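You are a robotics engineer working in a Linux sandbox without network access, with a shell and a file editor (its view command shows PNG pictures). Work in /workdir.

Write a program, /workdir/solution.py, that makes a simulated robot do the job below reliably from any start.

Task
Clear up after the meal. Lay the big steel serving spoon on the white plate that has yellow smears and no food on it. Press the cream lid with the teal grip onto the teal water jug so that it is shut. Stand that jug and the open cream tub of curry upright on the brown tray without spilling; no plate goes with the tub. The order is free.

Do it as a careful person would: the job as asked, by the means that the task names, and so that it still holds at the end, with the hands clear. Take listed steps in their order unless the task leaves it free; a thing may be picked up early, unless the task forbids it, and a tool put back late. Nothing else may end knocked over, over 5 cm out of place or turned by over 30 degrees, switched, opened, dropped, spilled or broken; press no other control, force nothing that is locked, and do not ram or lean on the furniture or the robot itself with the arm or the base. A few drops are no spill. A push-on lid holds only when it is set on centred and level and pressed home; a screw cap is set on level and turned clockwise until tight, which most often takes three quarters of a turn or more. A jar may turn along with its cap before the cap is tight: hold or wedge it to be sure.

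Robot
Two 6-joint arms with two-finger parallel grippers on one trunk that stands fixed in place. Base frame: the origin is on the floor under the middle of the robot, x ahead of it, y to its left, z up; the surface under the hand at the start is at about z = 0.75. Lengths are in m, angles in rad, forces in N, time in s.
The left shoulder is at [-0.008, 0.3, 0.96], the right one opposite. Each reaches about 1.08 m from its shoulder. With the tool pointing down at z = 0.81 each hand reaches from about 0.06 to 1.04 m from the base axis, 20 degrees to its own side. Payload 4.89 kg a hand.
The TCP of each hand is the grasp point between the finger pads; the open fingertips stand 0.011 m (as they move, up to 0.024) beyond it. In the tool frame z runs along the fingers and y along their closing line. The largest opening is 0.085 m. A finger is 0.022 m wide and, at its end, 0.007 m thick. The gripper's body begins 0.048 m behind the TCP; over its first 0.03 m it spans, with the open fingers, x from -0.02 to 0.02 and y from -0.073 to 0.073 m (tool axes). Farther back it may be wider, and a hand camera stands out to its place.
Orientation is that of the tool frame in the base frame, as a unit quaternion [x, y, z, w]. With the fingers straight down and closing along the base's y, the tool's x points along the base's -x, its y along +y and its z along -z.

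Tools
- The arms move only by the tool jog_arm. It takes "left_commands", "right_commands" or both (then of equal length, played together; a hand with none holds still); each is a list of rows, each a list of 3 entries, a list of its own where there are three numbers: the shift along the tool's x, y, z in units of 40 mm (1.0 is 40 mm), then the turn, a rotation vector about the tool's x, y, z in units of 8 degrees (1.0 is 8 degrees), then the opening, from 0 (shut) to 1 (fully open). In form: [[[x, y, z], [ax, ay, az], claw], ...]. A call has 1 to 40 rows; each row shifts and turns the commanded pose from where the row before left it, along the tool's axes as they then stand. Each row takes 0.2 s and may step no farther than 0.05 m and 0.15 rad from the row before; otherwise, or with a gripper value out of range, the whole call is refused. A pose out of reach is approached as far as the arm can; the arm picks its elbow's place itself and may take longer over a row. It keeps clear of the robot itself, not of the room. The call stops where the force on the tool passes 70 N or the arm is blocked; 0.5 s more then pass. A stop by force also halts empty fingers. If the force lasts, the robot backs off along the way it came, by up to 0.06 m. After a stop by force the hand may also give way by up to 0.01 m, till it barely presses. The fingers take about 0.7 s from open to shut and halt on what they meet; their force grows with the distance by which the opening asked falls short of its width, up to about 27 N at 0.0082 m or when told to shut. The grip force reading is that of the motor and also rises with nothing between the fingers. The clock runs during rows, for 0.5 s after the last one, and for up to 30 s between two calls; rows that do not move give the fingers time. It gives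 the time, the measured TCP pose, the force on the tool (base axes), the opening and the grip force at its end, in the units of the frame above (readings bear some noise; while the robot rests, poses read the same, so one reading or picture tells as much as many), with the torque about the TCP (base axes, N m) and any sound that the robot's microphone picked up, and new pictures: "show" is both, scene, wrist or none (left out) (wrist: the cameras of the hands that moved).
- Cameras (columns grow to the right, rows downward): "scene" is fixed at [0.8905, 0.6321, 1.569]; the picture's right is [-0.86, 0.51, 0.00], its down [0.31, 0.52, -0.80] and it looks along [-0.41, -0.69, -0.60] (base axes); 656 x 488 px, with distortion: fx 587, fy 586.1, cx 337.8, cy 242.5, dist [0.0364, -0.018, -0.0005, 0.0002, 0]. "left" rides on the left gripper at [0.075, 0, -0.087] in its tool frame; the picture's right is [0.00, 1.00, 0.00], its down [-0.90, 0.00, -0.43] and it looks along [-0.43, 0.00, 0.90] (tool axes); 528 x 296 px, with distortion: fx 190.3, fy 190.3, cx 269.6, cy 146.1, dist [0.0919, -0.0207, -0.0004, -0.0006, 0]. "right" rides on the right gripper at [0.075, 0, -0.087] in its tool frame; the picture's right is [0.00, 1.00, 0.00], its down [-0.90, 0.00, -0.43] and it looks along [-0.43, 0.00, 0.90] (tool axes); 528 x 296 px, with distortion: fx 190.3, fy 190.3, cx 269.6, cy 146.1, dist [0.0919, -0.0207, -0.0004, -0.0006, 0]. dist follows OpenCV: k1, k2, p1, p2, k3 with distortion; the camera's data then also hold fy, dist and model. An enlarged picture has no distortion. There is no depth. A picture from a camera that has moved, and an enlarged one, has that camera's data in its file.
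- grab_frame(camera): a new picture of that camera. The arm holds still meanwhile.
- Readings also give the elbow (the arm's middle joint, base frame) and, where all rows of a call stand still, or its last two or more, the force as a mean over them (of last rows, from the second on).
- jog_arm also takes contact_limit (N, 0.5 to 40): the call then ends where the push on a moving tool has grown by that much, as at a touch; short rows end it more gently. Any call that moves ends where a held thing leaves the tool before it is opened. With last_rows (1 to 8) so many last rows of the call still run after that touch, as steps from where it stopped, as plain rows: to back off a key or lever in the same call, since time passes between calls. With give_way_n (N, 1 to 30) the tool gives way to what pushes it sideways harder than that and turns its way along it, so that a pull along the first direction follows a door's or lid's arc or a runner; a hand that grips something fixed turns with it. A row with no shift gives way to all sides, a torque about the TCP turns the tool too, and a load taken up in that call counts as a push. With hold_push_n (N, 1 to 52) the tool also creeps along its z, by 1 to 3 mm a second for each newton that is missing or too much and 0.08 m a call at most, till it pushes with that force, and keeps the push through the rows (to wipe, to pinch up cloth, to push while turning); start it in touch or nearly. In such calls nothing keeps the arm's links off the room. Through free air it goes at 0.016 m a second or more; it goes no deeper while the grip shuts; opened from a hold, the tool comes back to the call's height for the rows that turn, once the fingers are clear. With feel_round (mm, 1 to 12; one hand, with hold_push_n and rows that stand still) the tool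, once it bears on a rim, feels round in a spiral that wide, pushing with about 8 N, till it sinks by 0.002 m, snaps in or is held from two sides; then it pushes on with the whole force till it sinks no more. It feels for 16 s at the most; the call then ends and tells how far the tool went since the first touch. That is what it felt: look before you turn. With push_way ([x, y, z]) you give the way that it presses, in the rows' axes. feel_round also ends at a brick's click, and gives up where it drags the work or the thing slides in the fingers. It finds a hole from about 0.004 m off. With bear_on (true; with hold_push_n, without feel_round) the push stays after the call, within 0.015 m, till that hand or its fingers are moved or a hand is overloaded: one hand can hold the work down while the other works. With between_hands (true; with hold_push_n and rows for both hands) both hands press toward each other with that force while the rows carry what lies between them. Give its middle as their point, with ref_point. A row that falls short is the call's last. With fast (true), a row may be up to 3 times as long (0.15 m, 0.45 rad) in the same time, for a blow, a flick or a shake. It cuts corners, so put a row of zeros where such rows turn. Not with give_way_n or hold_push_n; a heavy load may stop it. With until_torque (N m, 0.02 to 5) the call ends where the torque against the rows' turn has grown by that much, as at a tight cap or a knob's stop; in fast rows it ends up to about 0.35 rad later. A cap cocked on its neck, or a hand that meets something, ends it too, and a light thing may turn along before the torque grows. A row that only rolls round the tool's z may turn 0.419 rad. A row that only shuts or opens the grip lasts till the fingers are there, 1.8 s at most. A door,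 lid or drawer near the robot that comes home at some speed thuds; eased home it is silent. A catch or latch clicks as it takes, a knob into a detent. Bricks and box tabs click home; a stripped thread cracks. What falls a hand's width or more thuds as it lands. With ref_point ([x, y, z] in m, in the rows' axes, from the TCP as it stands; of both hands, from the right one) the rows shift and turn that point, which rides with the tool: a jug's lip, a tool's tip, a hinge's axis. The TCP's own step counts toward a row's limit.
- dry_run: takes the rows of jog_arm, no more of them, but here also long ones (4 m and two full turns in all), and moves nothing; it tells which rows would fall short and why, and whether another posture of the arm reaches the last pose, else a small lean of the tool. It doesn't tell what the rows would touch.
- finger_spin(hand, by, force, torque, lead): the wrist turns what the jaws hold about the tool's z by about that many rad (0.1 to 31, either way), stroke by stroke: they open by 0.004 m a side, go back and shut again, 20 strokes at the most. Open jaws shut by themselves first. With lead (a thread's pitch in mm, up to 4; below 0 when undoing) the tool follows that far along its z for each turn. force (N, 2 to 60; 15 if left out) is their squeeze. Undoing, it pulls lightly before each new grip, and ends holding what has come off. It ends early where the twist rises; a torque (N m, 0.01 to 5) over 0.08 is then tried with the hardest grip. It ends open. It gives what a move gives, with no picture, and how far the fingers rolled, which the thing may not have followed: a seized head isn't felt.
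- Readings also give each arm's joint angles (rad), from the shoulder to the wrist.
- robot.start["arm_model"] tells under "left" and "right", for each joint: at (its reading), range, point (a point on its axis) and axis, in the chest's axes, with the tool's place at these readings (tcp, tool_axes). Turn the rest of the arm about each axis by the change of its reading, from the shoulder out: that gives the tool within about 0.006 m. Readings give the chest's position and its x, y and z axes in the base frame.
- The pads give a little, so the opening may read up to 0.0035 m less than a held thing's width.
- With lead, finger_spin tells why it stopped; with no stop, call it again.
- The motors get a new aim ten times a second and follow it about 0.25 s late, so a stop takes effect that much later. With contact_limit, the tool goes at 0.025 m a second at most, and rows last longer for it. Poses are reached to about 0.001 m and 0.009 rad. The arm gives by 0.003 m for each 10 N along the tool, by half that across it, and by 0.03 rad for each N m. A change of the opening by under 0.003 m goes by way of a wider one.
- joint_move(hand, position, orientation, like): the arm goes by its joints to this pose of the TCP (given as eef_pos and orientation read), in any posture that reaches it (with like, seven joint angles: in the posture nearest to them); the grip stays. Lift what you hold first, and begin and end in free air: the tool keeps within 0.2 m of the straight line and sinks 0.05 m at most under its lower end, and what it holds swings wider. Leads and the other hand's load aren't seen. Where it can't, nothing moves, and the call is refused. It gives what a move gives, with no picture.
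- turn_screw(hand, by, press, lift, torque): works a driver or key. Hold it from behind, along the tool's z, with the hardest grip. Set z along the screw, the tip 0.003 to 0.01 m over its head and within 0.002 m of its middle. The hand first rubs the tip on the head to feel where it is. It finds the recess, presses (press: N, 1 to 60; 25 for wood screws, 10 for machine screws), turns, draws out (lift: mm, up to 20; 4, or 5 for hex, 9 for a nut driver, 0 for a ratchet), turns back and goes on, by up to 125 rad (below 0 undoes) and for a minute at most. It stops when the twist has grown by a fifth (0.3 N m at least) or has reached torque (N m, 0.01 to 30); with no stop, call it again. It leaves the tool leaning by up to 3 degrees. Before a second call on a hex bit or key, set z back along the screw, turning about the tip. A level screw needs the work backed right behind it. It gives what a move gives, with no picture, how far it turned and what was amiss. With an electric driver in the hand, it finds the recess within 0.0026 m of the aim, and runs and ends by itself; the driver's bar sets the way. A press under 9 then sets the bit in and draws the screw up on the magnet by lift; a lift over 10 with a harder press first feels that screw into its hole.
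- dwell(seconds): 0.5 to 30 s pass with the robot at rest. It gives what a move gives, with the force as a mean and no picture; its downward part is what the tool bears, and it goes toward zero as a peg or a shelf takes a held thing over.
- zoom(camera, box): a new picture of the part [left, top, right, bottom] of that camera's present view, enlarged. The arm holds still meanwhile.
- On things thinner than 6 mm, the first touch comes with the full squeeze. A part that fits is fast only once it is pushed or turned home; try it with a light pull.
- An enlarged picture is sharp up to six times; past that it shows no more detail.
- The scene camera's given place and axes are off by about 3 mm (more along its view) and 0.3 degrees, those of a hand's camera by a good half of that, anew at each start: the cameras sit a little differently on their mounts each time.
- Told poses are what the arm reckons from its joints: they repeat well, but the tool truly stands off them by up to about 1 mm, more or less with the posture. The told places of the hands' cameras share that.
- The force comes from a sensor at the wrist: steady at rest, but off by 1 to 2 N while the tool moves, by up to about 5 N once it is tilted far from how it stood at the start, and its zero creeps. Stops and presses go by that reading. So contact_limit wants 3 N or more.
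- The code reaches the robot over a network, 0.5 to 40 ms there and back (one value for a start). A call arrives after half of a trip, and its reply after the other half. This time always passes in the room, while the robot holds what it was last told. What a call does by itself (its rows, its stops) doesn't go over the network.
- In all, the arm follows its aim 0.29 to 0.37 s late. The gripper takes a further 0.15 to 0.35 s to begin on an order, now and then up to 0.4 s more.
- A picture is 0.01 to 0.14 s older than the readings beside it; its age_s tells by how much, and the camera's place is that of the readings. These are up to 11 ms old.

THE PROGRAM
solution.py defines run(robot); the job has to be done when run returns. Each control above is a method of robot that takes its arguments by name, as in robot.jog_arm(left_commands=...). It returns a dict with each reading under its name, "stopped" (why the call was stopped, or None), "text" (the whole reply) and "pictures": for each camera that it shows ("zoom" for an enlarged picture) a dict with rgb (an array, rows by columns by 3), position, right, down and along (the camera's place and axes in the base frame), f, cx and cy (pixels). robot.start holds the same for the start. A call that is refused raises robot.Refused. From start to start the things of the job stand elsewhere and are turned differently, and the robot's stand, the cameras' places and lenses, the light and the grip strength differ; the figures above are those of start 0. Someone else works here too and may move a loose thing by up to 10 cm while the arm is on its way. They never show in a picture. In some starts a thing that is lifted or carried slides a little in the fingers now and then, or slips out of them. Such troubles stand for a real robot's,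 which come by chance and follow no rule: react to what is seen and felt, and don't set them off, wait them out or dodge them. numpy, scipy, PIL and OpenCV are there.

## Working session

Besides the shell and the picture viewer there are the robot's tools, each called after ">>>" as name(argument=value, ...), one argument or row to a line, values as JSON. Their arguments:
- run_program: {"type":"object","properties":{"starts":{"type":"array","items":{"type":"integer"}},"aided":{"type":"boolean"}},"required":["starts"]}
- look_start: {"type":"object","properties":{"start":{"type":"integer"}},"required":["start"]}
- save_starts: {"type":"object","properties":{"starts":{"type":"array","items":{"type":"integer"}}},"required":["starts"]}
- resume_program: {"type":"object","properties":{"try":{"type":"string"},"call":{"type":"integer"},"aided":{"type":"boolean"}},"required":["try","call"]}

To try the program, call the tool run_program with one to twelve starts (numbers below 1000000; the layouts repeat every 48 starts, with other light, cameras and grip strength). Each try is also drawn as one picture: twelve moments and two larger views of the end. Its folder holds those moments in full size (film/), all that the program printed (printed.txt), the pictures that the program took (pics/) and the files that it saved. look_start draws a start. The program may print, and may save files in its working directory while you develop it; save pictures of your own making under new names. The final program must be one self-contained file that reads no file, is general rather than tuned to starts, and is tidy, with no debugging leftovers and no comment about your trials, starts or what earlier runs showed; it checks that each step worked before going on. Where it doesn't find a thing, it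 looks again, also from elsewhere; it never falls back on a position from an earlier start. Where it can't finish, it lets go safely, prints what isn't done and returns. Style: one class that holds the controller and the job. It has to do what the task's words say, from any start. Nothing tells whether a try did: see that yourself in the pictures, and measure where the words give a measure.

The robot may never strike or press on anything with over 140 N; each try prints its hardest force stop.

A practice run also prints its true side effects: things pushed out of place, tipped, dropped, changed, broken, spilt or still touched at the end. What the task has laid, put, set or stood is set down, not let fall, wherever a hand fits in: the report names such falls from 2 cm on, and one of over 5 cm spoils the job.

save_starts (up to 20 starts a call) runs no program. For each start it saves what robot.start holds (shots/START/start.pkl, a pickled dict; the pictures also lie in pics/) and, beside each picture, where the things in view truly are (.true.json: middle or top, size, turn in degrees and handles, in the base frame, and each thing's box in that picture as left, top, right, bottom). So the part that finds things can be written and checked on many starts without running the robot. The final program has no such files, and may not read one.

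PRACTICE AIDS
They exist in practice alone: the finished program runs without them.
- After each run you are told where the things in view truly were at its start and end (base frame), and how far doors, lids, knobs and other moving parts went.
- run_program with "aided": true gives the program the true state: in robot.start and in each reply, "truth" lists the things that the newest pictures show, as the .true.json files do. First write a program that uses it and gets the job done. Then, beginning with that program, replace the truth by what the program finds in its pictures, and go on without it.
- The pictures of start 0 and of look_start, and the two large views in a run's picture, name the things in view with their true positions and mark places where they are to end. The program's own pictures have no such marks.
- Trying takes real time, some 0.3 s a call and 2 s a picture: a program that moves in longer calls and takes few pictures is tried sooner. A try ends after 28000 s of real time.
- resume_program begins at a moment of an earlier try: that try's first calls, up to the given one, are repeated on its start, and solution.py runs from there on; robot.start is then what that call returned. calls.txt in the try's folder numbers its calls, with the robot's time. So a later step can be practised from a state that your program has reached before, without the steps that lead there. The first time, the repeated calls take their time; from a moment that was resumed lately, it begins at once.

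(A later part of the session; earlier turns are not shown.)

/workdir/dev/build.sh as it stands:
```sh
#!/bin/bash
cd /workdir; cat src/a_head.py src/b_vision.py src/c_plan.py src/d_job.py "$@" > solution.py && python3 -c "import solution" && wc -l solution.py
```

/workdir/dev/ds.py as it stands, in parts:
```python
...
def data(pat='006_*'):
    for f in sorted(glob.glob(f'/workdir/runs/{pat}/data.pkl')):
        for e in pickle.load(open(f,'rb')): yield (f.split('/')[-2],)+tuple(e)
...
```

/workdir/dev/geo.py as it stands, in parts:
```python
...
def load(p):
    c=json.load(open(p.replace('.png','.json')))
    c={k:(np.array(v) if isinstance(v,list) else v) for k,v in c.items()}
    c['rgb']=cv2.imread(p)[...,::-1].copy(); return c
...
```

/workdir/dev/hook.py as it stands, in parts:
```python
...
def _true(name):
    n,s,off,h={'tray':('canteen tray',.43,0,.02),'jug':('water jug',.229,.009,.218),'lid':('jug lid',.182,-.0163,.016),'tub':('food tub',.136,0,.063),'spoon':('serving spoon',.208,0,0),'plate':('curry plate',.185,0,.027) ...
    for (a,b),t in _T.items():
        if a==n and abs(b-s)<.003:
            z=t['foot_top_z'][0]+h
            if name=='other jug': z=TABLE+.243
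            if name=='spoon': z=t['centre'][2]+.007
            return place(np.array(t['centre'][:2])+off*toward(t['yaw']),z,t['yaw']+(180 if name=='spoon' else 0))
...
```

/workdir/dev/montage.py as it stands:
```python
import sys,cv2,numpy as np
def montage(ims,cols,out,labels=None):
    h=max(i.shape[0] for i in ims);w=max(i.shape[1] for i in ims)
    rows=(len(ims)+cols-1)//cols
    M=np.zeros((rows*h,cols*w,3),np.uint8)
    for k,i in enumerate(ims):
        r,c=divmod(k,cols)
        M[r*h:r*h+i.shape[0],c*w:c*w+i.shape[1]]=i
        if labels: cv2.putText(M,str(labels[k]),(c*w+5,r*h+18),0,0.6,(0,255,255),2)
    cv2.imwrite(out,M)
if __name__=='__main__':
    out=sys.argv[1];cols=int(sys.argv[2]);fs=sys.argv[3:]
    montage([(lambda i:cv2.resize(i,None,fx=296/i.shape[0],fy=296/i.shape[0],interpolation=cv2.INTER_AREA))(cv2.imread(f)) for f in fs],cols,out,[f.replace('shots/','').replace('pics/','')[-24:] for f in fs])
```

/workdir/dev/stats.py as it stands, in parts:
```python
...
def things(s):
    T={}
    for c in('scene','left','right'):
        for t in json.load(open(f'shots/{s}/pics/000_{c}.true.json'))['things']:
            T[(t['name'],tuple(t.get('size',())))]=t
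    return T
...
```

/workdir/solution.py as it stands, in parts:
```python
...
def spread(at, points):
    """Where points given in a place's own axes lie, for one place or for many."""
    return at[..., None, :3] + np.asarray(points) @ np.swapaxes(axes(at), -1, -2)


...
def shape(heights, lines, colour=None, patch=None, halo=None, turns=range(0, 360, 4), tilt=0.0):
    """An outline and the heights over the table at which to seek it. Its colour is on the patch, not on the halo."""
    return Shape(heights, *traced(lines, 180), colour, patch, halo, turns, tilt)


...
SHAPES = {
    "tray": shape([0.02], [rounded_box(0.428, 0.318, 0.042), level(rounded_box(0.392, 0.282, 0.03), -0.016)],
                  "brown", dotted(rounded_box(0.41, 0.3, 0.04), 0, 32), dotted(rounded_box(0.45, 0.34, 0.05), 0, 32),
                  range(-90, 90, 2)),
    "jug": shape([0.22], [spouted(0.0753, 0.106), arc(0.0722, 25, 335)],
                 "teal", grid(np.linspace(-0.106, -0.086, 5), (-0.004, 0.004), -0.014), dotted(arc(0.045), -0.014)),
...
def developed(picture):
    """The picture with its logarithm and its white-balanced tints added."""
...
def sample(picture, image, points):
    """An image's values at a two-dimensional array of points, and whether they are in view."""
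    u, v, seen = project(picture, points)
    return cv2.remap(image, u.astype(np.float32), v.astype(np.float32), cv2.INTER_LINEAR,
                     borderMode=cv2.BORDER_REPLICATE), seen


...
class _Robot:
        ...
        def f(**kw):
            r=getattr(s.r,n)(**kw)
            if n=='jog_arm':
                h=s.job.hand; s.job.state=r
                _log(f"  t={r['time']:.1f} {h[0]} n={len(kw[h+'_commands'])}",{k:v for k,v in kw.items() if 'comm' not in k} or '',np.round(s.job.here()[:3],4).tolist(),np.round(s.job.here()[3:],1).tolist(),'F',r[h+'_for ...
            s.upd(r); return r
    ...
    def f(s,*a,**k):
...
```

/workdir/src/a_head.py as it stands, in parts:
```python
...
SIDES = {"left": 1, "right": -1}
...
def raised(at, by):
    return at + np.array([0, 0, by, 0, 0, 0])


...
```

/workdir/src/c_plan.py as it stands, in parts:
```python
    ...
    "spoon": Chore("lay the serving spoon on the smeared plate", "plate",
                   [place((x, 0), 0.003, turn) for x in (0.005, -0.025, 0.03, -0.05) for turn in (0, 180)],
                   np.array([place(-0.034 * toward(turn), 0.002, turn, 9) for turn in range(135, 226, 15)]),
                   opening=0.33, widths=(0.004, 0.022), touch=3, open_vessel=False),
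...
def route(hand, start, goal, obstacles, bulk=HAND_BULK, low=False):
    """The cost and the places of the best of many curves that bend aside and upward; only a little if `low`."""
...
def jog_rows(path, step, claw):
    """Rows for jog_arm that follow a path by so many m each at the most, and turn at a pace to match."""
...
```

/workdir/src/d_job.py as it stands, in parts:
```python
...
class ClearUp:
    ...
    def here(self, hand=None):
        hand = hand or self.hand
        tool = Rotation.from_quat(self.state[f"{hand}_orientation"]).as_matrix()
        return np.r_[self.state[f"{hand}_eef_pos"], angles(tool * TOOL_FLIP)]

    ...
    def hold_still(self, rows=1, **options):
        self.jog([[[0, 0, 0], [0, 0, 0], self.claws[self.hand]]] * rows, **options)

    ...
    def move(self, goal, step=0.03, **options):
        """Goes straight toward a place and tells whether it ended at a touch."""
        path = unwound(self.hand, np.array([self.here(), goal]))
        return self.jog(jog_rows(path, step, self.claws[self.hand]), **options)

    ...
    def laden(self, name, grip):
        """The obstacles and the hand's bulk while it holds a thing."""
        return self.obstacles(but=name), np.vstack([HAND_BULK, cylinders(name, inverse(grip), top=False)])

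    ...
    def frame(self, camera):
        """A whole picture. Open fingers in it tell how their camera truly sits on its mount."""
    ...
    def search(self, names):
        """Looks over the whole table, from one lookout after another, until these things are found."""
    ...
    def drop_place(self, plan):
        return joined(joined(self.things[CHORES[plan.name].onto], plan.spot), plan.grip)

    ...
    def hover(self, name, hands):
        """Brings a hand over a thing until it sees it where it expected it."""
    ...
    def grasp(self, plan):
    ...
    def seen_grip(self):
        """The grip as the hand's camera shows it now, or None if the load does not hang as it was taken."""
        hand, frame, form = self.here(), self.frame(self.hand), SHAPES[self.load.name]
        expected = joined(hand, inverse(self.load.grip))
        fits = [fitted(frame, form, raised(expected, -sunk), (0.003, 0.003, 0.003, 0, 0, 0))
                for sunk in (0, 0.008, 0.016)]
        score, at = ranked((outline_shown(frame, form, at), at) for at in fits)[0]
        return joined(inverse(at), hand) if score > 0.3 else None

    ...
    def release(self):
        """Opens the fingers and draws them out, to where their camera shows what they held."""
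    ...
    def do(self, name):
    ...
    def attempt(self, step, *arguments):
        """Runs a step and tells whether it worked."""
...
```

View /workdir/view/m.png

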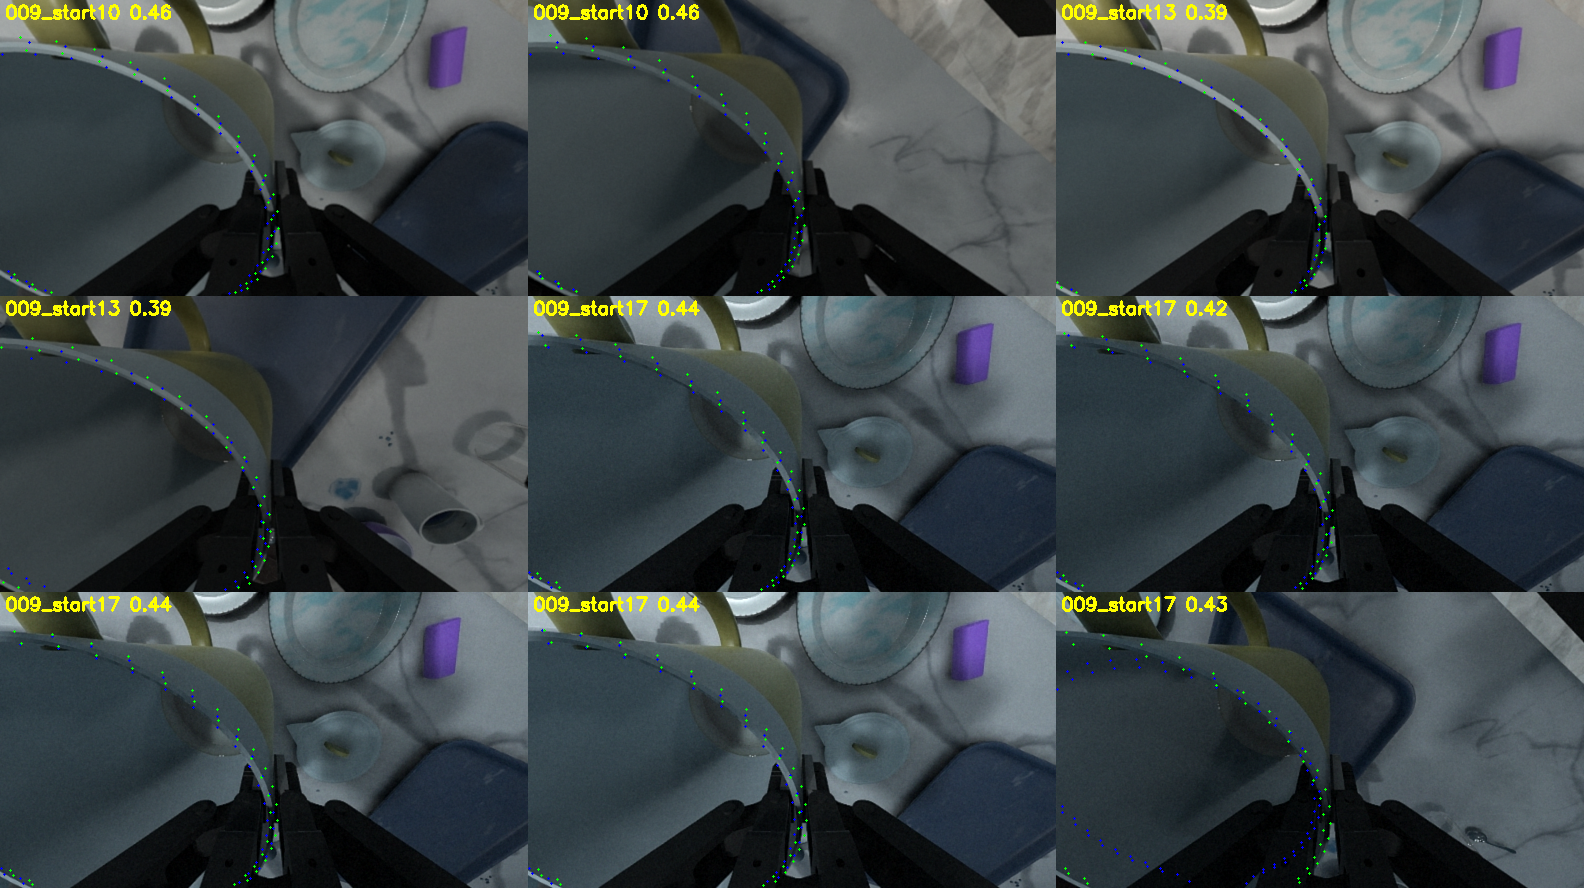

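```bash
cd /workdir && cat > dev/drop.py <<'EOF'

def _main(j):
    import hashlib
    j.search(["tub", "jug", "tray", "lid", "spoon", "plate"])
    j.things['other jug']=_true('other jug')
    k=int(abs(j.robot.start['pictures']['scene']['f'])*1000)%1000
    name,h=_CASES[k%len(_CASES)]
    print('case',name,h)
    if name=='tub':
        j.do('jug'); j.do('lid'); j.attempt(j.do,'spoon')
    j.grasp(j.hover(name,SIDES))
    start=j.here(); z=start[2]+h-(0.002 if name=='tub' else 0)
    j.move(raised(start,z-start[2]),0.01)
    goal=raised(j.drop_place(j.load),h)
    cost,path=route(j.hand,j.here(),goal,*j.laden(name,j.load.grip),low=True)
    path[:,2]=z
    rows=jog_rows(path,0.02,0.0)
    n=int(len(rows)*(0.45 if name=='tub' else 0.12))
    rows=rows[:n+3]
    for r in rows[n:]: r[2]=0.2
    r=j.robot.jog_arm(**{j.hand+'_commands':rows},show='both')
    j.load=None; j.claws[j.hand]=0.35; j.hold_still(3)
    j.release(); j.robot.grab_frame(camera='scene'); j.frame(j.hand)
_CASES=[('tub',0.046),('tub',0.038),('jug',0.046)]
EOF
sed -i 's/place((x, 0), 0.003, turn) for x in (0.005,/place((x, 0), 0.008, turn) for x in (0.01,/; s/place(-0.034 \* toward(turn), 0.002, turn, 9)/place(-0.036 * toward(turn), -0.002, turn, 7)/' src/c_plan.py
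sed -i 's/if score > 0.3 else None/if score > 0.2 else None/' src/d_job.py
dev/build.sh dev/hook.py dev/drop.py
```

```text
958 solution.py
```

>>> run_program(
  starts=[0,1,3,4,7,9,12,16],
  aided=true,
)

```text
start 0: the program ran to its end; ended at 149 s after 97 calls; force stops 0; side effects: none; picture: runs/010_start0/film.png
truly, at the start (base frame, m): serving spoon middle [0.717, -0.157, 0.78], turned -125.0 degrees; curry plate middle [0.296, -0.217, 0.764], turned -50.0 degrees; water jug middle [0.46, -0.314, 0.859], turned 28.0 degrees; canteen tray middle [0.514, 0.174, 0.761], turned 179.0 degrees; food tub middle [0.749, -0.345, 0.788], turned -52.0 degrees; jug lid middle [0.551, -0.47, 0.997], turned 2.0 degrees; water jug middle [0.529, -0.471, 0.869], turned 2.0 degrees; jug lid middle [0.47, -0.106, 0.764], turned -90.0 degrees; potato piece middle [0.726, -0.347, 0.777], turned -128.0 degrees; chicken piece middle [0.756, -0.366, 0.776], turned -28.0 degrees; toothpick holder middle [0.279, -0.061, 0.764], turned -46.0 degrees; chicken piece middle [0.758, -0.328, 0.777], turned -50.0 degrees; chicken scrap middle [0.63, -0.132, 0.765], turned -117.0 degrees; underplate middle [0.752, -0.341, 0.764], turned -70.0 degrees; chicken bone middle [0.645, -0.139, 0.766], turned -142.0 degrees; holder cap middle [0.255, -0.084, 0.764], turned -49.0 degrees
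truly, at the end (base frame, m): serving spoon middle [0.323, -0.248, 0.77], turned -49.0 degrees; curry plate middle [0.295, -0.216, 0.764], turned -50.0 degrees; water jug middle [0.406, 0.138, 0.863], turned 33.0 degrees; canteen tray middle [0.514, 0.174, 0.761], turned 179.0 degrees; food tub middle [0.68, -0.105, 0.804], turned -11.0 degrees; chicken piece middle [0.682, -0.098, 0.792], turned -68.0 degrees; chicken piece middle [0.696, -0.128, 0.776], turned -75.0 degrees; potato piece middle [0.657, -0.119, 0.786], turned -109.0 degrees; bread plate middle [0.676, -0.154, 0.764], turned -78.0 degrees; chicken scrap middle [0.668, -0.154, 0.765], turned -81.0 degrees; chicken scrap middle [0.652, -0.16, 0.767], turned -77.0 degrees; flatbread piece middle [0.665, -0.144, 0.758]; chicken bone middle [0.64, -0.145, 0.766], turned -156.0 degrees; chicken scrap middle [0.63, -0.133, 0.765], turned -117.0 degrees; underplate middle [0.752, -0.341, 0.764], turned -70.0 degrees; jug lid middle [0.551, -0.47, 0.997], turned 2.0 degrees
case tub 0.046
t 149.1

start 1: the program crashed; ended at 122 s after 79 calls; force stops 0; side effects: none; picture: runs/010_start1/film.png
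truly, at the start (base frame, m): serving spoon middle [0.767, -0.107, 0.78], turned -125.0 degrees; curry plate middle [0.346, -0.167, 0.764], turned -50.0 degrees; water jug middle [0.51, -0.264, 0.859], turned 28.0 degrees; canteen tray middle [0.558, 0.251, 0.761], turned -178.0 degrees; food tub middle [0.799, -0.295, 0.788], turned -52.0 degrees; jug lid middle [0.601, -0.42, 0.997], turned 2.0 degrees; water jug middle [0.579, -0.421, 0.869], turned 2.0 degrees; jug lid middle [0.52, -0.056, 0.764], turned -90.0 degrees; chicken scrap middle [0.68, -0.082, 0.765], turned -117.0 degrees; chicken bone middle [0.695, -0.089, 0.766], turned -142.0 degrees; chicken scrap middle [0.701, -0.109, 0.767], turned -70.0 degrees; chicken scrap middle [0.722, -0.095, 0.765], turned -105.0 degrees; flatbread piece middle [0.715, -0.092, 0.758]; toothpick holder middle [0.329, -0.011, 0.764], turned -46.0 degrees; bread plate middle [0.725, -0.105, 0.764], turned -80.0 degrees; holder cap middle [0.305, -0.034, 0.764], turned -49.0 degrees
truly, at the end (base frame, m): serving spoon middle [0.775, -0.085, 0.769], turned -137.0 degrees; curry plate middle [0.346, -0.167, 0.764], turned -50.0 degrees; water jug middle [0.449, 0.279, 0.863], turned 32.0 degrees; canteen tray middle [0.558, 0.251, 0.761], turned -178.0 degrees; food tub middle [0.799, -0.295, 0.788], turned -52.0 degrees; chicken scrap middle [0.722, -0.095, 0.765], turned -105.0 degrees; bread plate middle [0.725, -0.105, 0.764], turned -79.0 degrees; flatbread piece middle [0.715, -0.093, 0.758]; chicken scrap middle [0.702, -0.109, 0.767], turned -69.0 degrees; chicken bone middle [0.695, -0.089, 0.766], turned -142.0 degrees; chicken scrap middle [0.68, -0.082, 0.765], turned -118.0 degrees; chicken piece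 middle [0.808, -0.278, 0.777], turned -50.0 degrees; underplate middle [0.802, -0.291, 0.764], turned -70.0 degrees; potato piece middle [0.777, -0.297, 0.777], turned -128.0 degrees; chicken piece middle [0.806, -0.316, 0.776], turned -28.0 degrees; water jug middle [0.579, -0.421, 0.869], turned 2.0 degrees
case tub 0.046
Setback: the fingers did not get hold of the spoon.
t 121.6
Traceback (most recent call last):
  File "solution.py", line 931, in run
    try: _main(j)
         ~~~~~^^^
  File "solution.py", line 945, in _main
    j.grasp(j.hover(name,SIDES))
            ~~~~~~~^^^^^^^^^^^^
  File "solution.py", line 699, in hover
    self.travel(backed(joined(self.things[name], plan.grip), HOVER))
    ~~~~~~~~~~~^^^^^^^^^^^^^^^^^^^^^^^^^^^^^^^^^^^^^^^^^^^^^^^^^^^^^
  File "solution.py", line 553, in travel
    self.jog(jog_rows(path, 0.02 if gently else 0.04, self.claws[self.hand]))
    ~~~~~~~~^^^^^^^^^^^^^^^^^^^^^^^^^^^^^^^^^^^^^^^^^^^^^^^^^^^^^^^^^^^^^^^^^
  File "solution.py", line 516, in jog
    raise Setback(stopped)
<run_path>.Setback: stopped in row 2 (right hand): the held thing left the tool; the commanded pose is now the measured one

start 3: the program ran to its end; ended at 171 s after 107 calls; force stops 0; side effects: curry tub tipped; spilled 18 ml or g; something was spilt; food tub was let fall 2 cm into its place; picture: runs/010_start3/film.png
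truly, at the start (base frame, m): serving spoon middle [0.717, -0.107, 0.78], turned -125.0 degrees; curry plate middle [0.296, -0.167, 0.764], turned -50.0 degrees; water jug middle [0.46, -0.264, 0.859], turned 28.0 degrees; canteen tray middle [0.568, 0.219, 0.761], turned 0.0 degrees; food tub middle [0.749, -0.295, 0.788], turned -52.0 degrees; jug lid middle [0.551, -0.42, 0.997], turned 2.0 degrees; water jug middle [0.529, -0.421, 0.869], turned 2.0 degrees; potato piece middle [0.726, -0.297, 0.777], turned -128.0 degrees
truly, at the end (base frame, m): serving spoon middle [0.327, -0.194, 0.77], turned -44.0 degrees; curry plate middle [0.296, -0.167, 0.764], turned -50.0 degrees; water jug middle [0.659, 0.21, 0.863], turned 32.0 degrees; canteen tray middle [0.568, 0.219, 0.761], turned 0.0 degrees; food tub middle [0.541, -0.095, 0.799], turned -73.0 degrees; jug lid middle [0.681, 0.224, 0.974], turned 31.0 degrees; chicken piece middle [0.546, -0.089, 0.791], turned -71.0 degrees; potato piece middle [0.518, -0.091, 0.779], turned -158.0 degrees; chicken piece middle [0.529, -0.121, 0.77], turned -97.0 degrees; chicken scrap middle [0.631, -0.082, 0.765], turned -119.0 degrees; toothpick holder middle [0.279, -0.011, 0.764], turned -46.0 degrees; chicken bone middle [0.645, -0.09, 0.766], turned -142.0 degrees; chicken scrap middle [0.652, -0.109, 0.767], turned -71.0 degrees; flatbread piece middle [0.665, -0.092, 0.758]; chicken scrap middle [0.672, -0.095, 0.765], turned -107.0 degrees; holder cap middle [0.255, -0.034, 0.764], turned -49.0 degrees
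case tub 0.038
t 170.8

start 4: the program crashed; ended at 52 s after 34 calls; force stops 0; side effects: teal jug is still touched; picture: runs/010_start4/film.png
truly, at the start (base frame, m): serving spoon middle [0.717, -0.157, 0.78], turned -125.0 degrees; curry plate middle [0.296, -0.217, 0.764], turned -50.0 degrees; water jug middle [0.46, -0.314, 0.859], turned 28.0 degrees; canteen tray middle [0.472, 0.201, 0.761], turned -11.0 degrees; food tub middle [0.749, -0.345, 0.788], turned -52.0 degrees; jug lid middle [0.551, -0.47, 0.997], turned 2.0 degrees; water jug middle [0.529, -0.471, 0.869], turned 2.0 degrees; potato piece middle [0.727, -0.347, 0.777], turned -128.0 degrees; chicken piece middle [0.756, -0.366, 0.776], turned -28.0 degrees; chicken piece middle [0.758, -0.328, 0.777], turned -50.0 degrees; jug lid middle [0.47, -0.106, 0.764], turned -90.0 degrees; underplate middle [0.752, -0.341, 0.764], turned -70.0 degrees; toothpick holder middle [0.279, -0.061, 0.764], turned -46.0 degrees; chicken scrap middle [0.63, -0.132, 0.765], turned -117.0 degrees; chicken bone middle [0.645, -0.139, 0.766], turned -142.0 degrees; tub lid middle [0.825, -0.55, 0.754], turned -82.0 degrees
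truly, at the end (base frame, m): serving spoon middle [0.717, -0.157, 0.78], turned -125.0 degrees; curry plate middle [0.296, -0.217, 0.764], turned -50.0 degrees; water jug middle [0.349, 0.181, 0.873], turned 37.0 degrees; canteen tray middle [0.472, 0.201, 0.761], turned -11.0 degrees; food tub middle [0.749, -0.345, 0.788], turned -52.0 degrees; toothpick holder middle [0.279, -0.061, 0.764], turned -46.0 degrees; holder cap middle [0.255, -0.084, 0.764], turned -49.0 degrees; bread crumb middle [0.61, 0.45, 0.752], turned -90.0 degrees; jug lid middle [0.47, -0.106, 0.764], turned -90.0 degrees; bread crumb middle [0.617, 0.461, 0.752], turned 10.0 degrees; tumbler middle [0.53, 0.595, 0.796], turned -90.0 degrees
case tub 0.038
t 52.1
Traceback (most recent call last):
  File "solution.py", line 931, in run
    try: _main(j)
         ~~~~~^^^
  File "solution.py", line 944, in _main
    j.do('jug'); j.do('lid'); j.attempt(j.do,'spoon')
    ~~~~^^^^^^^
  File "solution.py", line 918, in f
    try: r=g(s,*a,**k)
           ~^^^^^^^^^^
  File "solution.py", line 817, in do
    if self.lower(self.carry()) > 0.03:
       ~~~~~~~~~~^^^^^^^^^^^^^^
  File "solution.py", line 918, in f
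    try: r=g(s,*a,**k)
           ~^^^^^^^^^^
  File "solution.py", line 751, in lower
    raise Setback(f"nothing bears the {self.load.name}")
<run_path>.Setback: nothing bears the jug

start 7: the program ran to its end; ended at 49 s after 30 calls; force stops 0; side effects: water jug was let fall 4 cm into its place; picture: runs/010_start7/film.png
truly, at the start (base frame, m): serving spoon middle [0.767, -0.057, 0.78], turned -125.0 degrees; curry plate middle [0.346, -0.117, 0.764], turned -50.0 degrees; water jug middle [0.51, -0.214, 0.859], turned 28.0 degrees; canteen tray middle [0.49, 0.31, 0.761], turned -168.0 degrees; food tub middle [0.799, -0.245, 0.788], turned -52.0 degrees; jug lid middle [0.601, -0.37, 0.997], turned 2.0 degrees; water jug middle [0.579, -0.371, 0.869], turned 2.0 degrees; potato piece middle [0.776, -0.247, 0.777], turned -128.0 degrees; jug lid middle [0.52, -0.006, 0.764], turned -90.0 degrees; toothpick holder middle [0.329, 0.039, 0.764], turned -46.0 degrees
truly, at the end (base frame, m): serving spoon middle [0.767, -0.057, 0.78], turned -125.0 degrees; curry plate middle [0.346, -0.117, 0.764], turned -50.0 degrees; water jug middle [0.515, -0.127, 0.859], turned 22.0 degrees; canteen tray middle [0.49, 0.31, 0.761], turned -168.0 degrees; food tub middle [0.799, -0.245, 0.788], turned -52.0 degrees; jug lid middle [0.601, -0.37, 0.997], turned 2.0 degrees; jug lid middle [0.534, 0.105, 0.775], turned -91.0 degrees; chicken scrap middle [0.68, -0.032, 0.765], turned -117.0 degrees; toothpick holder middle [0.329, 0.039, 0.764], turned -46.0 degrees; chicken bone middle [0.695, -0.039, 0.766], turned -142.0 degrees; chicken scrap middle [0.701, -0.059, 0.767], turned -70.0 degrees; holder cap middle [0.305, 0.016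, 0.764], turned -49.0 degrees; chicken scrap middle [0.722, -0.045, 0.765], turned -105.0 degrees; flatbread piece middle [0.715, -0.042, 0.758]; bread plate middle [0.725, -0.055, 0.764], turned -80.0 degrees
case jug 0.046
t 48.8

start 9: the program ran to its end; ended at 142 s after 89 calls; force stops 0; side effects: food tub was let fall 3 cm into its place; picture: runs/010_start9/film.png
truly, at the start (base frame, m): serving spoon middle [0.717, -0.107, 0.78], turned -125.0 degrees; curry plate middle [0.296, -0.167, 0.764], turned -50.0 degrees; water jug middle [0.46, -0.264, 0.859], turned 28.0 degrees; canteen tray middle [0.518, 0.27, 0.761], turned -170.0 degrees; food tub middle [0.749, -0.295, 0.788], turned -52.0 degrees; jug lid middle [0.551, -0.42, 0.997], turned 2.0 degrees; water jug middle [0.529, -0.421, 0.869], turned 2.0 degrees; jug lid middle [0.47, -0.056, 0.764], turned -90.0 degrees; yoghurt plate middle [0.296, -0.355, 0.764], turned -15.0 degrees; potato piece middle [0.726, -0.297, 0.777], turned -128.0 degrees; chicken scrap middle [0.651, -0.109, 0.767], turned -70.0 degrees; chicken scrap middle [0.63, -0.082, 0.765], turned -117.0 degrees; chicken bone middle [0.645, -0.089, 0.766], turned -142.0 degrees; toothpick holder middle [0.279, -0.011, 0.764], turned -46.0 degrees; chicken scrap middle [0.672, -0.095, 0.765], turned -105.0 degrees; bread plate middle [0.675, -0.105, 0.764], turned -80.0 degrees
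truly, at the end (base frame, m): serving spoon middle [0.726, -0.094, 0.774], turned -129.0 degrees; curry plate middle [0.296, -0.167, 0.764], turned -50.0 degrees; water jug middle [0.612, 0.254, 0.863], turned 25.0 degrees; canteen tray middle [0.518, 0.27, 0.761], turned -170.0 degrees; food tub middle [0.527, -0.065, 0.783], turned -75.0 degrees; jug lid middle [0.635, 0.264, 0.974], turned 25.0 degrees; potato piece middle [0.512, -0.057, 0.772], turned -159.0 degrees; chicken piece middle [0.552, -0.063, 0.771], turned -59.0 degrees; chicken piece middle [0.514, -0.095, 0.765], turned -101.0 degrees; toothpick holder middle [0.279, -0.011, 0.764], turned -46.0 degrees; chicken scrap middle [0.63, -0.082, 0.765], turned -118.0 degrees; chicken bone middle [0.645, -0.089, 0.766], turned -143.0 degrees; holder cap middle [0.255, -0.034, 0.764], turned -49.0 degrees; chicken scrap middle [0.651, -0.108, 0.767], turned -70.0 degrees; flatbread piece middle [0.665, -0.092, 0.758]; chicken scrap middle [0.672, -0.095, 0.765], turned -105.0 degrees
case tub 0.038
Setback: the fingers did not get hold of the spoon.
t 141.8

start 12: the program ran to its end; ended at 47 s after 30 calls; force stops 0; side effects: water jug was let fall 2 cm into its place; picture: runs/010_start12/film.png
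truly, at the start (base frame, m): serving spoon middle [0.717, -0.057, 0.78], turned -125.0 degrees; curry plate middle [0.296, -0.117, 0.764], turned -50.0 degrees; water jug middle [0.46, -0.214, 0.859], turned 28.0 degrees; canteen tray middle [0.528, 0.301, 0.761], turned 1.0 degrees; food tub middle [0.749, -0.245, 0.788], turned -52.0 degrees; jug lid middle [0.551, -0.37, 0.997], turned 2.0 degrees; water jug middle [0.529, -0.371, 0.869], turned 2.0 degrees; potato piece middle [0.726, -0.247, 0.777], turned -128.0 degrees; chicken piece middle [0.756, -0.266, 0.776], turned -28.0 degrees; chicken piece middle [0.758, -0.228, 0.777], turned -50.0 degrees; underplate middle [0.752, -0.241, 0.764], turned -70.0 degrees
truly, at the end (base frame, m): serving spoon middle [0.717, -0.057, 0.78], turned -125.0 degrees; curry plate middle [0.296, -0.117, 0.764], turned -50.0 degrees; water jug middle [0.48, -0.132, 0.859], turned 26.0 degrees; canteen tray middle [0.528, 0.301, 0.761], turned 1.0 degrees; food tub middle [0.749, -0.245, 0.788], turned -52.0 degrees; jug lid middle [0.551, -0.37, 0.997], turned 2.0 degrees; jug lid middle [0.461, 0.042, 0.764], turned -85.0 degrees; chicken scrap middle [0.63, -0.032, 0.765], turned -117.0 degrees; chicken bone middle [0.645, -0.039, 0.766], turned -142.0 degrees; chicken scrap middle [0.651, -0.059, 0.767], turned -70.0 degrees; toothpick holder middle [0.279, 0.039, 0.764], turned -46.0 degrees; chicken scrap middle [0.672, -0.045, 0.765], turned -105.0 degrees; flatbread piece middle [0.665, -0.042, 0.758]; bread plate middle [0.675, -0.055, 0.764], turned -80.0 degrees; holder cap middle [0.255, 0.016, 0.764], turned -49.0 degrees; water jug middle [0.529, -0.371, 0.869], turned 2.0 degrees
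case jug 0.046
t 46.8

start 16: the program crashed; ended at 51 s after 32 calls; force stops 0; side effects: teal jug is still touched; picture: runs/010_start16/film.png
truly, at the start (base frame, m): serving spoon middle [0.717, -0.157, 0.78], turned -125.0 degrees; curry plate middle [0.296, -0.217, 0.764], turned -50.0 degrees; water jug middle [0.46, -0.314, 0.859], turned 28.0 degrees; canteen tray middle [0.504, 0.197, 0.761], turned 178.0 degrees; food tub middle [0.749, -0.345, 0.788], turned -52.0 degrees; jug lid middle [0.551, -0.47, 0.997], turned 2.0 degrees; water jug middle [0.529, -0.471, 0.869], turned 2.0 degrees; potato piece middle [0.727, -0.347, 0.777], turned -128.0 degrees; jug lid middle [0.47, -0.106, 0.764], turned -90.0 degrees; chicken piece middle [0.756, -0.366, 0.776], turned -28.0 degrees; yoghurt plate middle [0.296, -0.405, 0.764], turned -15.0 degrees; chicken piece middle [0.758, -0.328, 0.777], turned -50.0 degrees; underplate middle [0.752, -0.341, 0.764], turned -70.0 degrees
truly, at the end (base frame, m): serving spoon middle [0.717, -0.157, 0.78], turned -125.0 degrees; curry plate middle [0.296, -0.217, 0.764], turned -50.0 degrees; water jug middle [0.379, 0.159, 0.874], turned 30.0 degrees; canteen tray middle [0.504, 0.197, 0.761], turned 178.0 degrees; food tub middle [0.749, -0.345, 0.788], turned -52.0 degrees; toothpick holder middle [0.279, -0.061, 0.764], turned -46.0 degrees; holder cap middle [0.255, -0.084, 0.764], turned -49.0 degrees; bread crumb middle [0.598, 0.447, 0.752], turned 60.0 degrees; jug lid middle [0.47, -0.106, 0.764], turned -90.0 degrees; bread crumb middle [0.61, 0.45, 0.752], turned -90.0 degrees; bread crumb middle [0.617, 0.461, 0.752], turned 10.0 degrees; tumbler middle [0.53,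 0.595, 0.796], turned -90.0 degrees
case tub 0.046
t 51.3
Traceback (most recent call last):
  File "solution.py", line 931, in run
    try: _main(j)
         ~~~~~^^^
  File "solution.py", line 944, in _main
    j.do('jug'); j.do('lid'); j.attempt(j.do,'spoon')
    ~~~~^^^^^^^
  File "solution.py", line 918, in f
    try: r=g(s,*a,**k)
           ~^^^^^^^^^^
  File "solution.py", line 817, in do
    if self.lower(self.carry()) > 0.03:
       ~~~~~~~~~~^^^^^^^^^^^^^^
  File "solution.py", line 918, in f
    try: r=g(s,*a,**k)
           ~^^^^^^^^^^
  File "solution.py", line 751, in lower
    raise Setback(f"nothing bears the {self.load.name}")
<run_path>.Setback: nothing bears the jug
```

```bash
cd /workdir && for r in 010_start1 010_start9 010_start0 008_start9 009_start19 009_start10; do echo == $r; cut -c1-200 runs/$r/log.txt | awk '/DO spoon/{p=1} p' | grep -A7 -m1 "^GRASP\|^TAKE" ; cut -c1-200 runs/$r/log.txt | awk '/DO spoon/{p=1} p' | grep -m2 "see spoon"; done
```

```text
== 010_start1
GRASP
  t=114.4 r n=3  [0.7821, -0.0849, 0.8558] [-124.6, 2.9, -0.1] F [0.0, -0.1, 0.0] M [0.01, 0.02, 0.0] w 0.0284 
    close spoon 0.7 [-0.368  1.406 -4.263] grasp
  t=118.0 r n=14 {'contact_limit': 3.5} [0.7843, -0.0824, 0.7985] [-124.1, 3.1, 0.3] F [-0.6, -0.4, 2.5] M [0.11, 0.04, -0.01] w 0.0284 stopped in row 14 (right hand): the force on the tool change
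     MOVED ('serving spoon', 0.208) [0.767, -0.107, 0.78] -125.0 -> [0.783, -0.094, 0.774] -128.0 2
  t=118.8 r n=1  [0.7837, -0.0824, 0.8001] [-124.1, 3.1, 0.3] F [0.4, -0.2, -0.4] M [0.04, 0.07, -0.02] w 0.0284 
  t=120.5 r n=1  [0.7835, -0.0824, 0.8006] [-124.1, 3.1, 0.3] F [-0.7, -1.7, 1.9] M [0.25, 0.01, -0.01] w 0.0 
     MOVED ('serving spoon', 0.208) [0.782, -0.094, 0.774] -128.0 -> [0.775, -0.085, 0.769] -137.0 9
    see spoon r=0.13 0.75T[0.4,1.3,-7.5,0.5,-5.2] 0.74T[0.3,1.0,-4.5,0.6,-2.5] 0.70T[1.1,2.2,-13.9,0.5,-11.2] 
    see spoon zoom 0.74T[-0.0,1.1,-6.3,0.6,-3.1] 
== 010_start9
GRASP
  t=111.9 l n=4  [0.7254, -0.1012, 0.8453] [-124.6, -1.9, 0.3] F [0.4, -0.1, 0.4] M [0.03, 0.06, 0.01] w 0.0283 
    close spoon 0.68 [ 2.036  0.189 -6.06 ] grasp
  t=115.2 l n=14 {'contact_limit': 3.5} [0.7233, -0.1021, 0.7951] [-124.8, -1.9, 0.0] F [0.1, -0.6, 1.0] M [0.07, 0.06, 0.02] w 0.0283 stopped in row 13 (left hand): the force on the tool changed
  t=116.1 l n=1  [0.7235, -0.1019, 0.7973] [-124.8, -1.9, 0.0] F [0.5, -0.3, -0.1] M [0.07, 0.08, 0.0] w 0.0283 
SETBACK the fingers did not get hold of the spoon
PLAN tub left 0.86 [ -0.062   0.     -0.002  90.      0.    -19.   ] [ -0.1     0.035   0.047 255.      0.      0.   ]
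  t=122.2 l n=25  [0.6791, -0.2081, 0.9558] [38.6, 0.0, -18.9] F [-0.3, -1.6, -0.7] M [0.21, -0.06, 0.09] w 0.0283 
    see spoon r=0.13 0.78T[1.6,-1.1,-6.4,0.7,-1.3] 0.74T[-0.5,-4.6,-20.3,0.5,3.2] 0.74T[-0.4,-4.3,-18.6,0.5,3.2] 
    see spoon zoom 0.74T[0.5,-4.2,-15.1,0.2,1.9] 
== 010_start0
GRASP
  t=103.5 r n=3  [0.7228, -0.1504, 0.857] [-124.5, 2.2, -0.0] F [-0.1, 0.4, 0.1] M [-0.06, -0.01, 0.01] w 0.028 
    close spoon 0.62 [ 1.779 -0.125 -3.218] grasp
  t=107.1 r n=13 {'contact_limit': 3.5} [0.7233, -0.1498, 0.795] [-124.5, 2.0, 0.0] F [-0.8, 0.5, 0.4] M [-0.09, 0.04, 0.01] w 0.0276 stopped in row 13 (right hand): the force on the tool change
  t=107.9 r n=1  [0.7233, -0.1498, 0.7969] [-124.5, 2.2, -0.0] F [0.2, 0.4, 0.1] M [-0.06, 0.03, 0.0] w 0.028 
  t=109.4 r n=1  [0.7233, -0.1498, 0.797] [-124.5, 2.2, -0.0] F [0.1, 0.0, 0.2] M [-0.01, 0.01, -0.01] w 0.0099 
LIFT
  t=111.0 r n=5  [0.723, -0.1499, 0.843] [-124.5, 2.0, 0.0] F [0.2, 0.4, -0.5] M [-0.07, 0.02, -0.01] w 0.0099 
    see spoon r=0.13 0.64T[1.6,-0.4,-4.2,0.5,-2.2] 0.62T[1.7,-0.3,-6.8,0.5,-2.7] 0.39F[0.69,-0.13] 
    see spoon zoom 0.75T[1.7,-0.3,-3.3,0.4,-2.2] 
== 008_start9
TAKE
  t=161.6 r n=4  [0.7242, -0.0974, 0.8507] [55.0, 0.4, -0.0] F [0.5, 0.2, 0.1] M [-0.03, 0.06, 0.01] w 0.0275 
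    close spoon 0.63 [0.374 1.318 1.898] take
  t=164.7 r n=11 {'contact_limit': 4} [0.7239, -0.0983, 0.796] [55.5, 0.4, -0.0] F [0.8, -0.5, -0.2] M [0.07, 0.1, 0.0] w 0.0275 
  t=166.2 r n=1  [0.7239, -0.0983, 0.7959] [55.5, 0.4, -0.0] F [0.4, -0.2, -0.3] M [0.06, 0.04, 0.0] w 0.0097 
  t=167.9 r n=5  [0.7237, -0.0984, 0.8417] [55.5, 0.4, -0.0] F [0.8, -0.6, -1.1] M [0.06, 0.12, -0.02] w 0.0097 
     held [-0.246 -0.159 -1.774 -0.539] tilt 2
CARRY
    see spoon r=0.13 0.71T[0.2,1.0,2.5,0.5,0.4] 0.71T[0.3,1.0,4.4,0.6,1.8] 0.65T[5.3,8.6,-13.7,0.8,-1.1] 
    see spoon zoom 0.66T[1.0,0.8,0.9,0.5,0.6] 
== 009_start19
GRASP
  t=112.8 l n=4  [0.7196, -0.1063, 0.8489] [-124.8, 1.4, -0.3] F [0.2, 0.0, 0.0] M [0.01, 0.03, 0.0] w 0.0275 
    close spoon 0.75 [ 0.978 -1.622 -5.159] grasp
  t=116.4 l n=14 {'contact_limit': 3.5} [0.7212, -0.1056, 0.7919] [-124.8, 2.0, 0.1] F [-0.2, 0.1, -0.5] M [-0.03, -0.03, -0.02] w 0.0275 stopped in row 14 (left hand): the force on the tool changed
     MOVED ('serving spoon', 0.208) [0.717, -0.107, 0.78] -125.0 -> [0.727, -0.098, 0.774] -130.0 2
  t=117.2 l n=1  [0.7207, -0.1048, 0.794] [-124.8, 2.0, 0.1] F [-0.1, 0.2, -0.5] M [-0.03, -0.01, -0.01] w 0.0281 
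  t=118.5 l n=1  [0.7209, -0.1048, 0.7942] [-124.8, 2.0, 0.1] F [0.6, 0.0, 0.2] M [0.02, -0.02, -0.03] w 0.0116 
LIFT
    see spoon r=0.13 0.84T[0.9,-1.7,-7.4,0.4,-0.9] 0.84T[0.8,-1.9,-5.7,0.3,-1.9] 0.72T[-1.3,-4.9,-21.9,0.4,4.7] 
    see spoon zoom 0.85T[1.2,-1.7,-6.6,0.4,-1.8] 
== 009_start10
GRASP
  t=116.2 r n=3  [0.7811, -0.0867, 0.8521] [-124.5, 1.7, 0.2] F [-0.5, 0.7, 0.5] M [-0.08, -0.07, 0.0] w 0.0275 
    close spoon 0.75 [-1.656 -1.694 -3.8  ] grasp
  t=119.6 r n=14 {'contact_limit': 3.5} [0.782, -0.0855, 0.7975] [-124.3, 1.7, 0.1] F [-1.3, 0.4, 1.3] M [0.03, -0.08, 0.0] w 0.0275 stopped in row 14 (right hand): the force on the tool change
     MOVED ('serving spoon', 0.208) [0.767, -0.107, 0.78] -125.0 -> [0.777, -0.097, 0.774] -128.0 2
  t=120.5 r n=1  [0.7821, -0.0854, 0.7997] [-124.3, 1.7, 0.1] F [-1.0, -0.1, -0.2] M [0.02, -0.14, 0.0] w 0.0279 
  t=121.9 r n=1  [0.7822, -0.0853, 0.8] [-124.4, 1.7, 0.2] F [0.2, -0.1, 0.8] M [0.06, -0.09, -0.02] w 0.0097 
LIFT
    see spoon r=0.13 0.71T[-1.4,-2.3,-5.1,0.8,-2.9] 0.69T[-1.3,-2.0,-8.3,0.5,-5.2] 0.64T[-0.7,-1.2,-15.2,0.5,-9.9] 
    see spoon zoom 0.75T[-1.5,-2.3,-3.9,0.6,-1.7] 
```

```bash
cd /workdir && cat > dev/t8.py <<'EOF'
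import sys,pickle,glob,numpy as np,cv2
sys.path.insert(0,'/workdir'); sys.path.insert(0,'/workdir/dev')
import solution as S
from montage import montage
ims=[];lab=[]
for run in ('009_start17','009_start18','009_start10'):
    D=pickle.load(open(f'/workdir/runs/{run}/data.pkl','rb'))
    k=0
    for n,p,a,r,who,t in D:
        if n=='other jug' and k<2 or (n=='tub' and r==.6 and k==2):
            k+=1
            im=p['rgb'][...,::-1].copy()
            im=cv2.resize(im,None,fx=296/im.shape[0],fy=296/im.shape[0])[:,:528]
            q=S.developed(p); f=S.SHAPES['other jug']
            tint,seen=S.sample(q,q['tint'],S.spread(t[None],f.patch))
            ims.append(im); lab.append(run+' %.2f'%seen.mean()); print(run,n,r,np.median(tint[seen],0) if seen.any() else 0)
montage(ims[:9],3,'/workdir/view/m.png',lab[:9])
EOF
python3 dev/t8.py
```

```text
009_start17 other jug 0.6 [ 0.304 -0.109]
009_start17 other jug 0.03 [ 0.307 -0.102]
009_start17 tub 0.6 [0.105 0.182]
009_start18 other jug 0.6 [ 0.303 -0.105]
009_start18 other jug 0.03 [ 0.299 -0.098]
009_start18 tub 0.6 [0.104 0.183]
009_start10 other jug 0.6 [ 0.32  -0.097]
009_start10 other jug 0.03 [ 0.258 -0.095]
```

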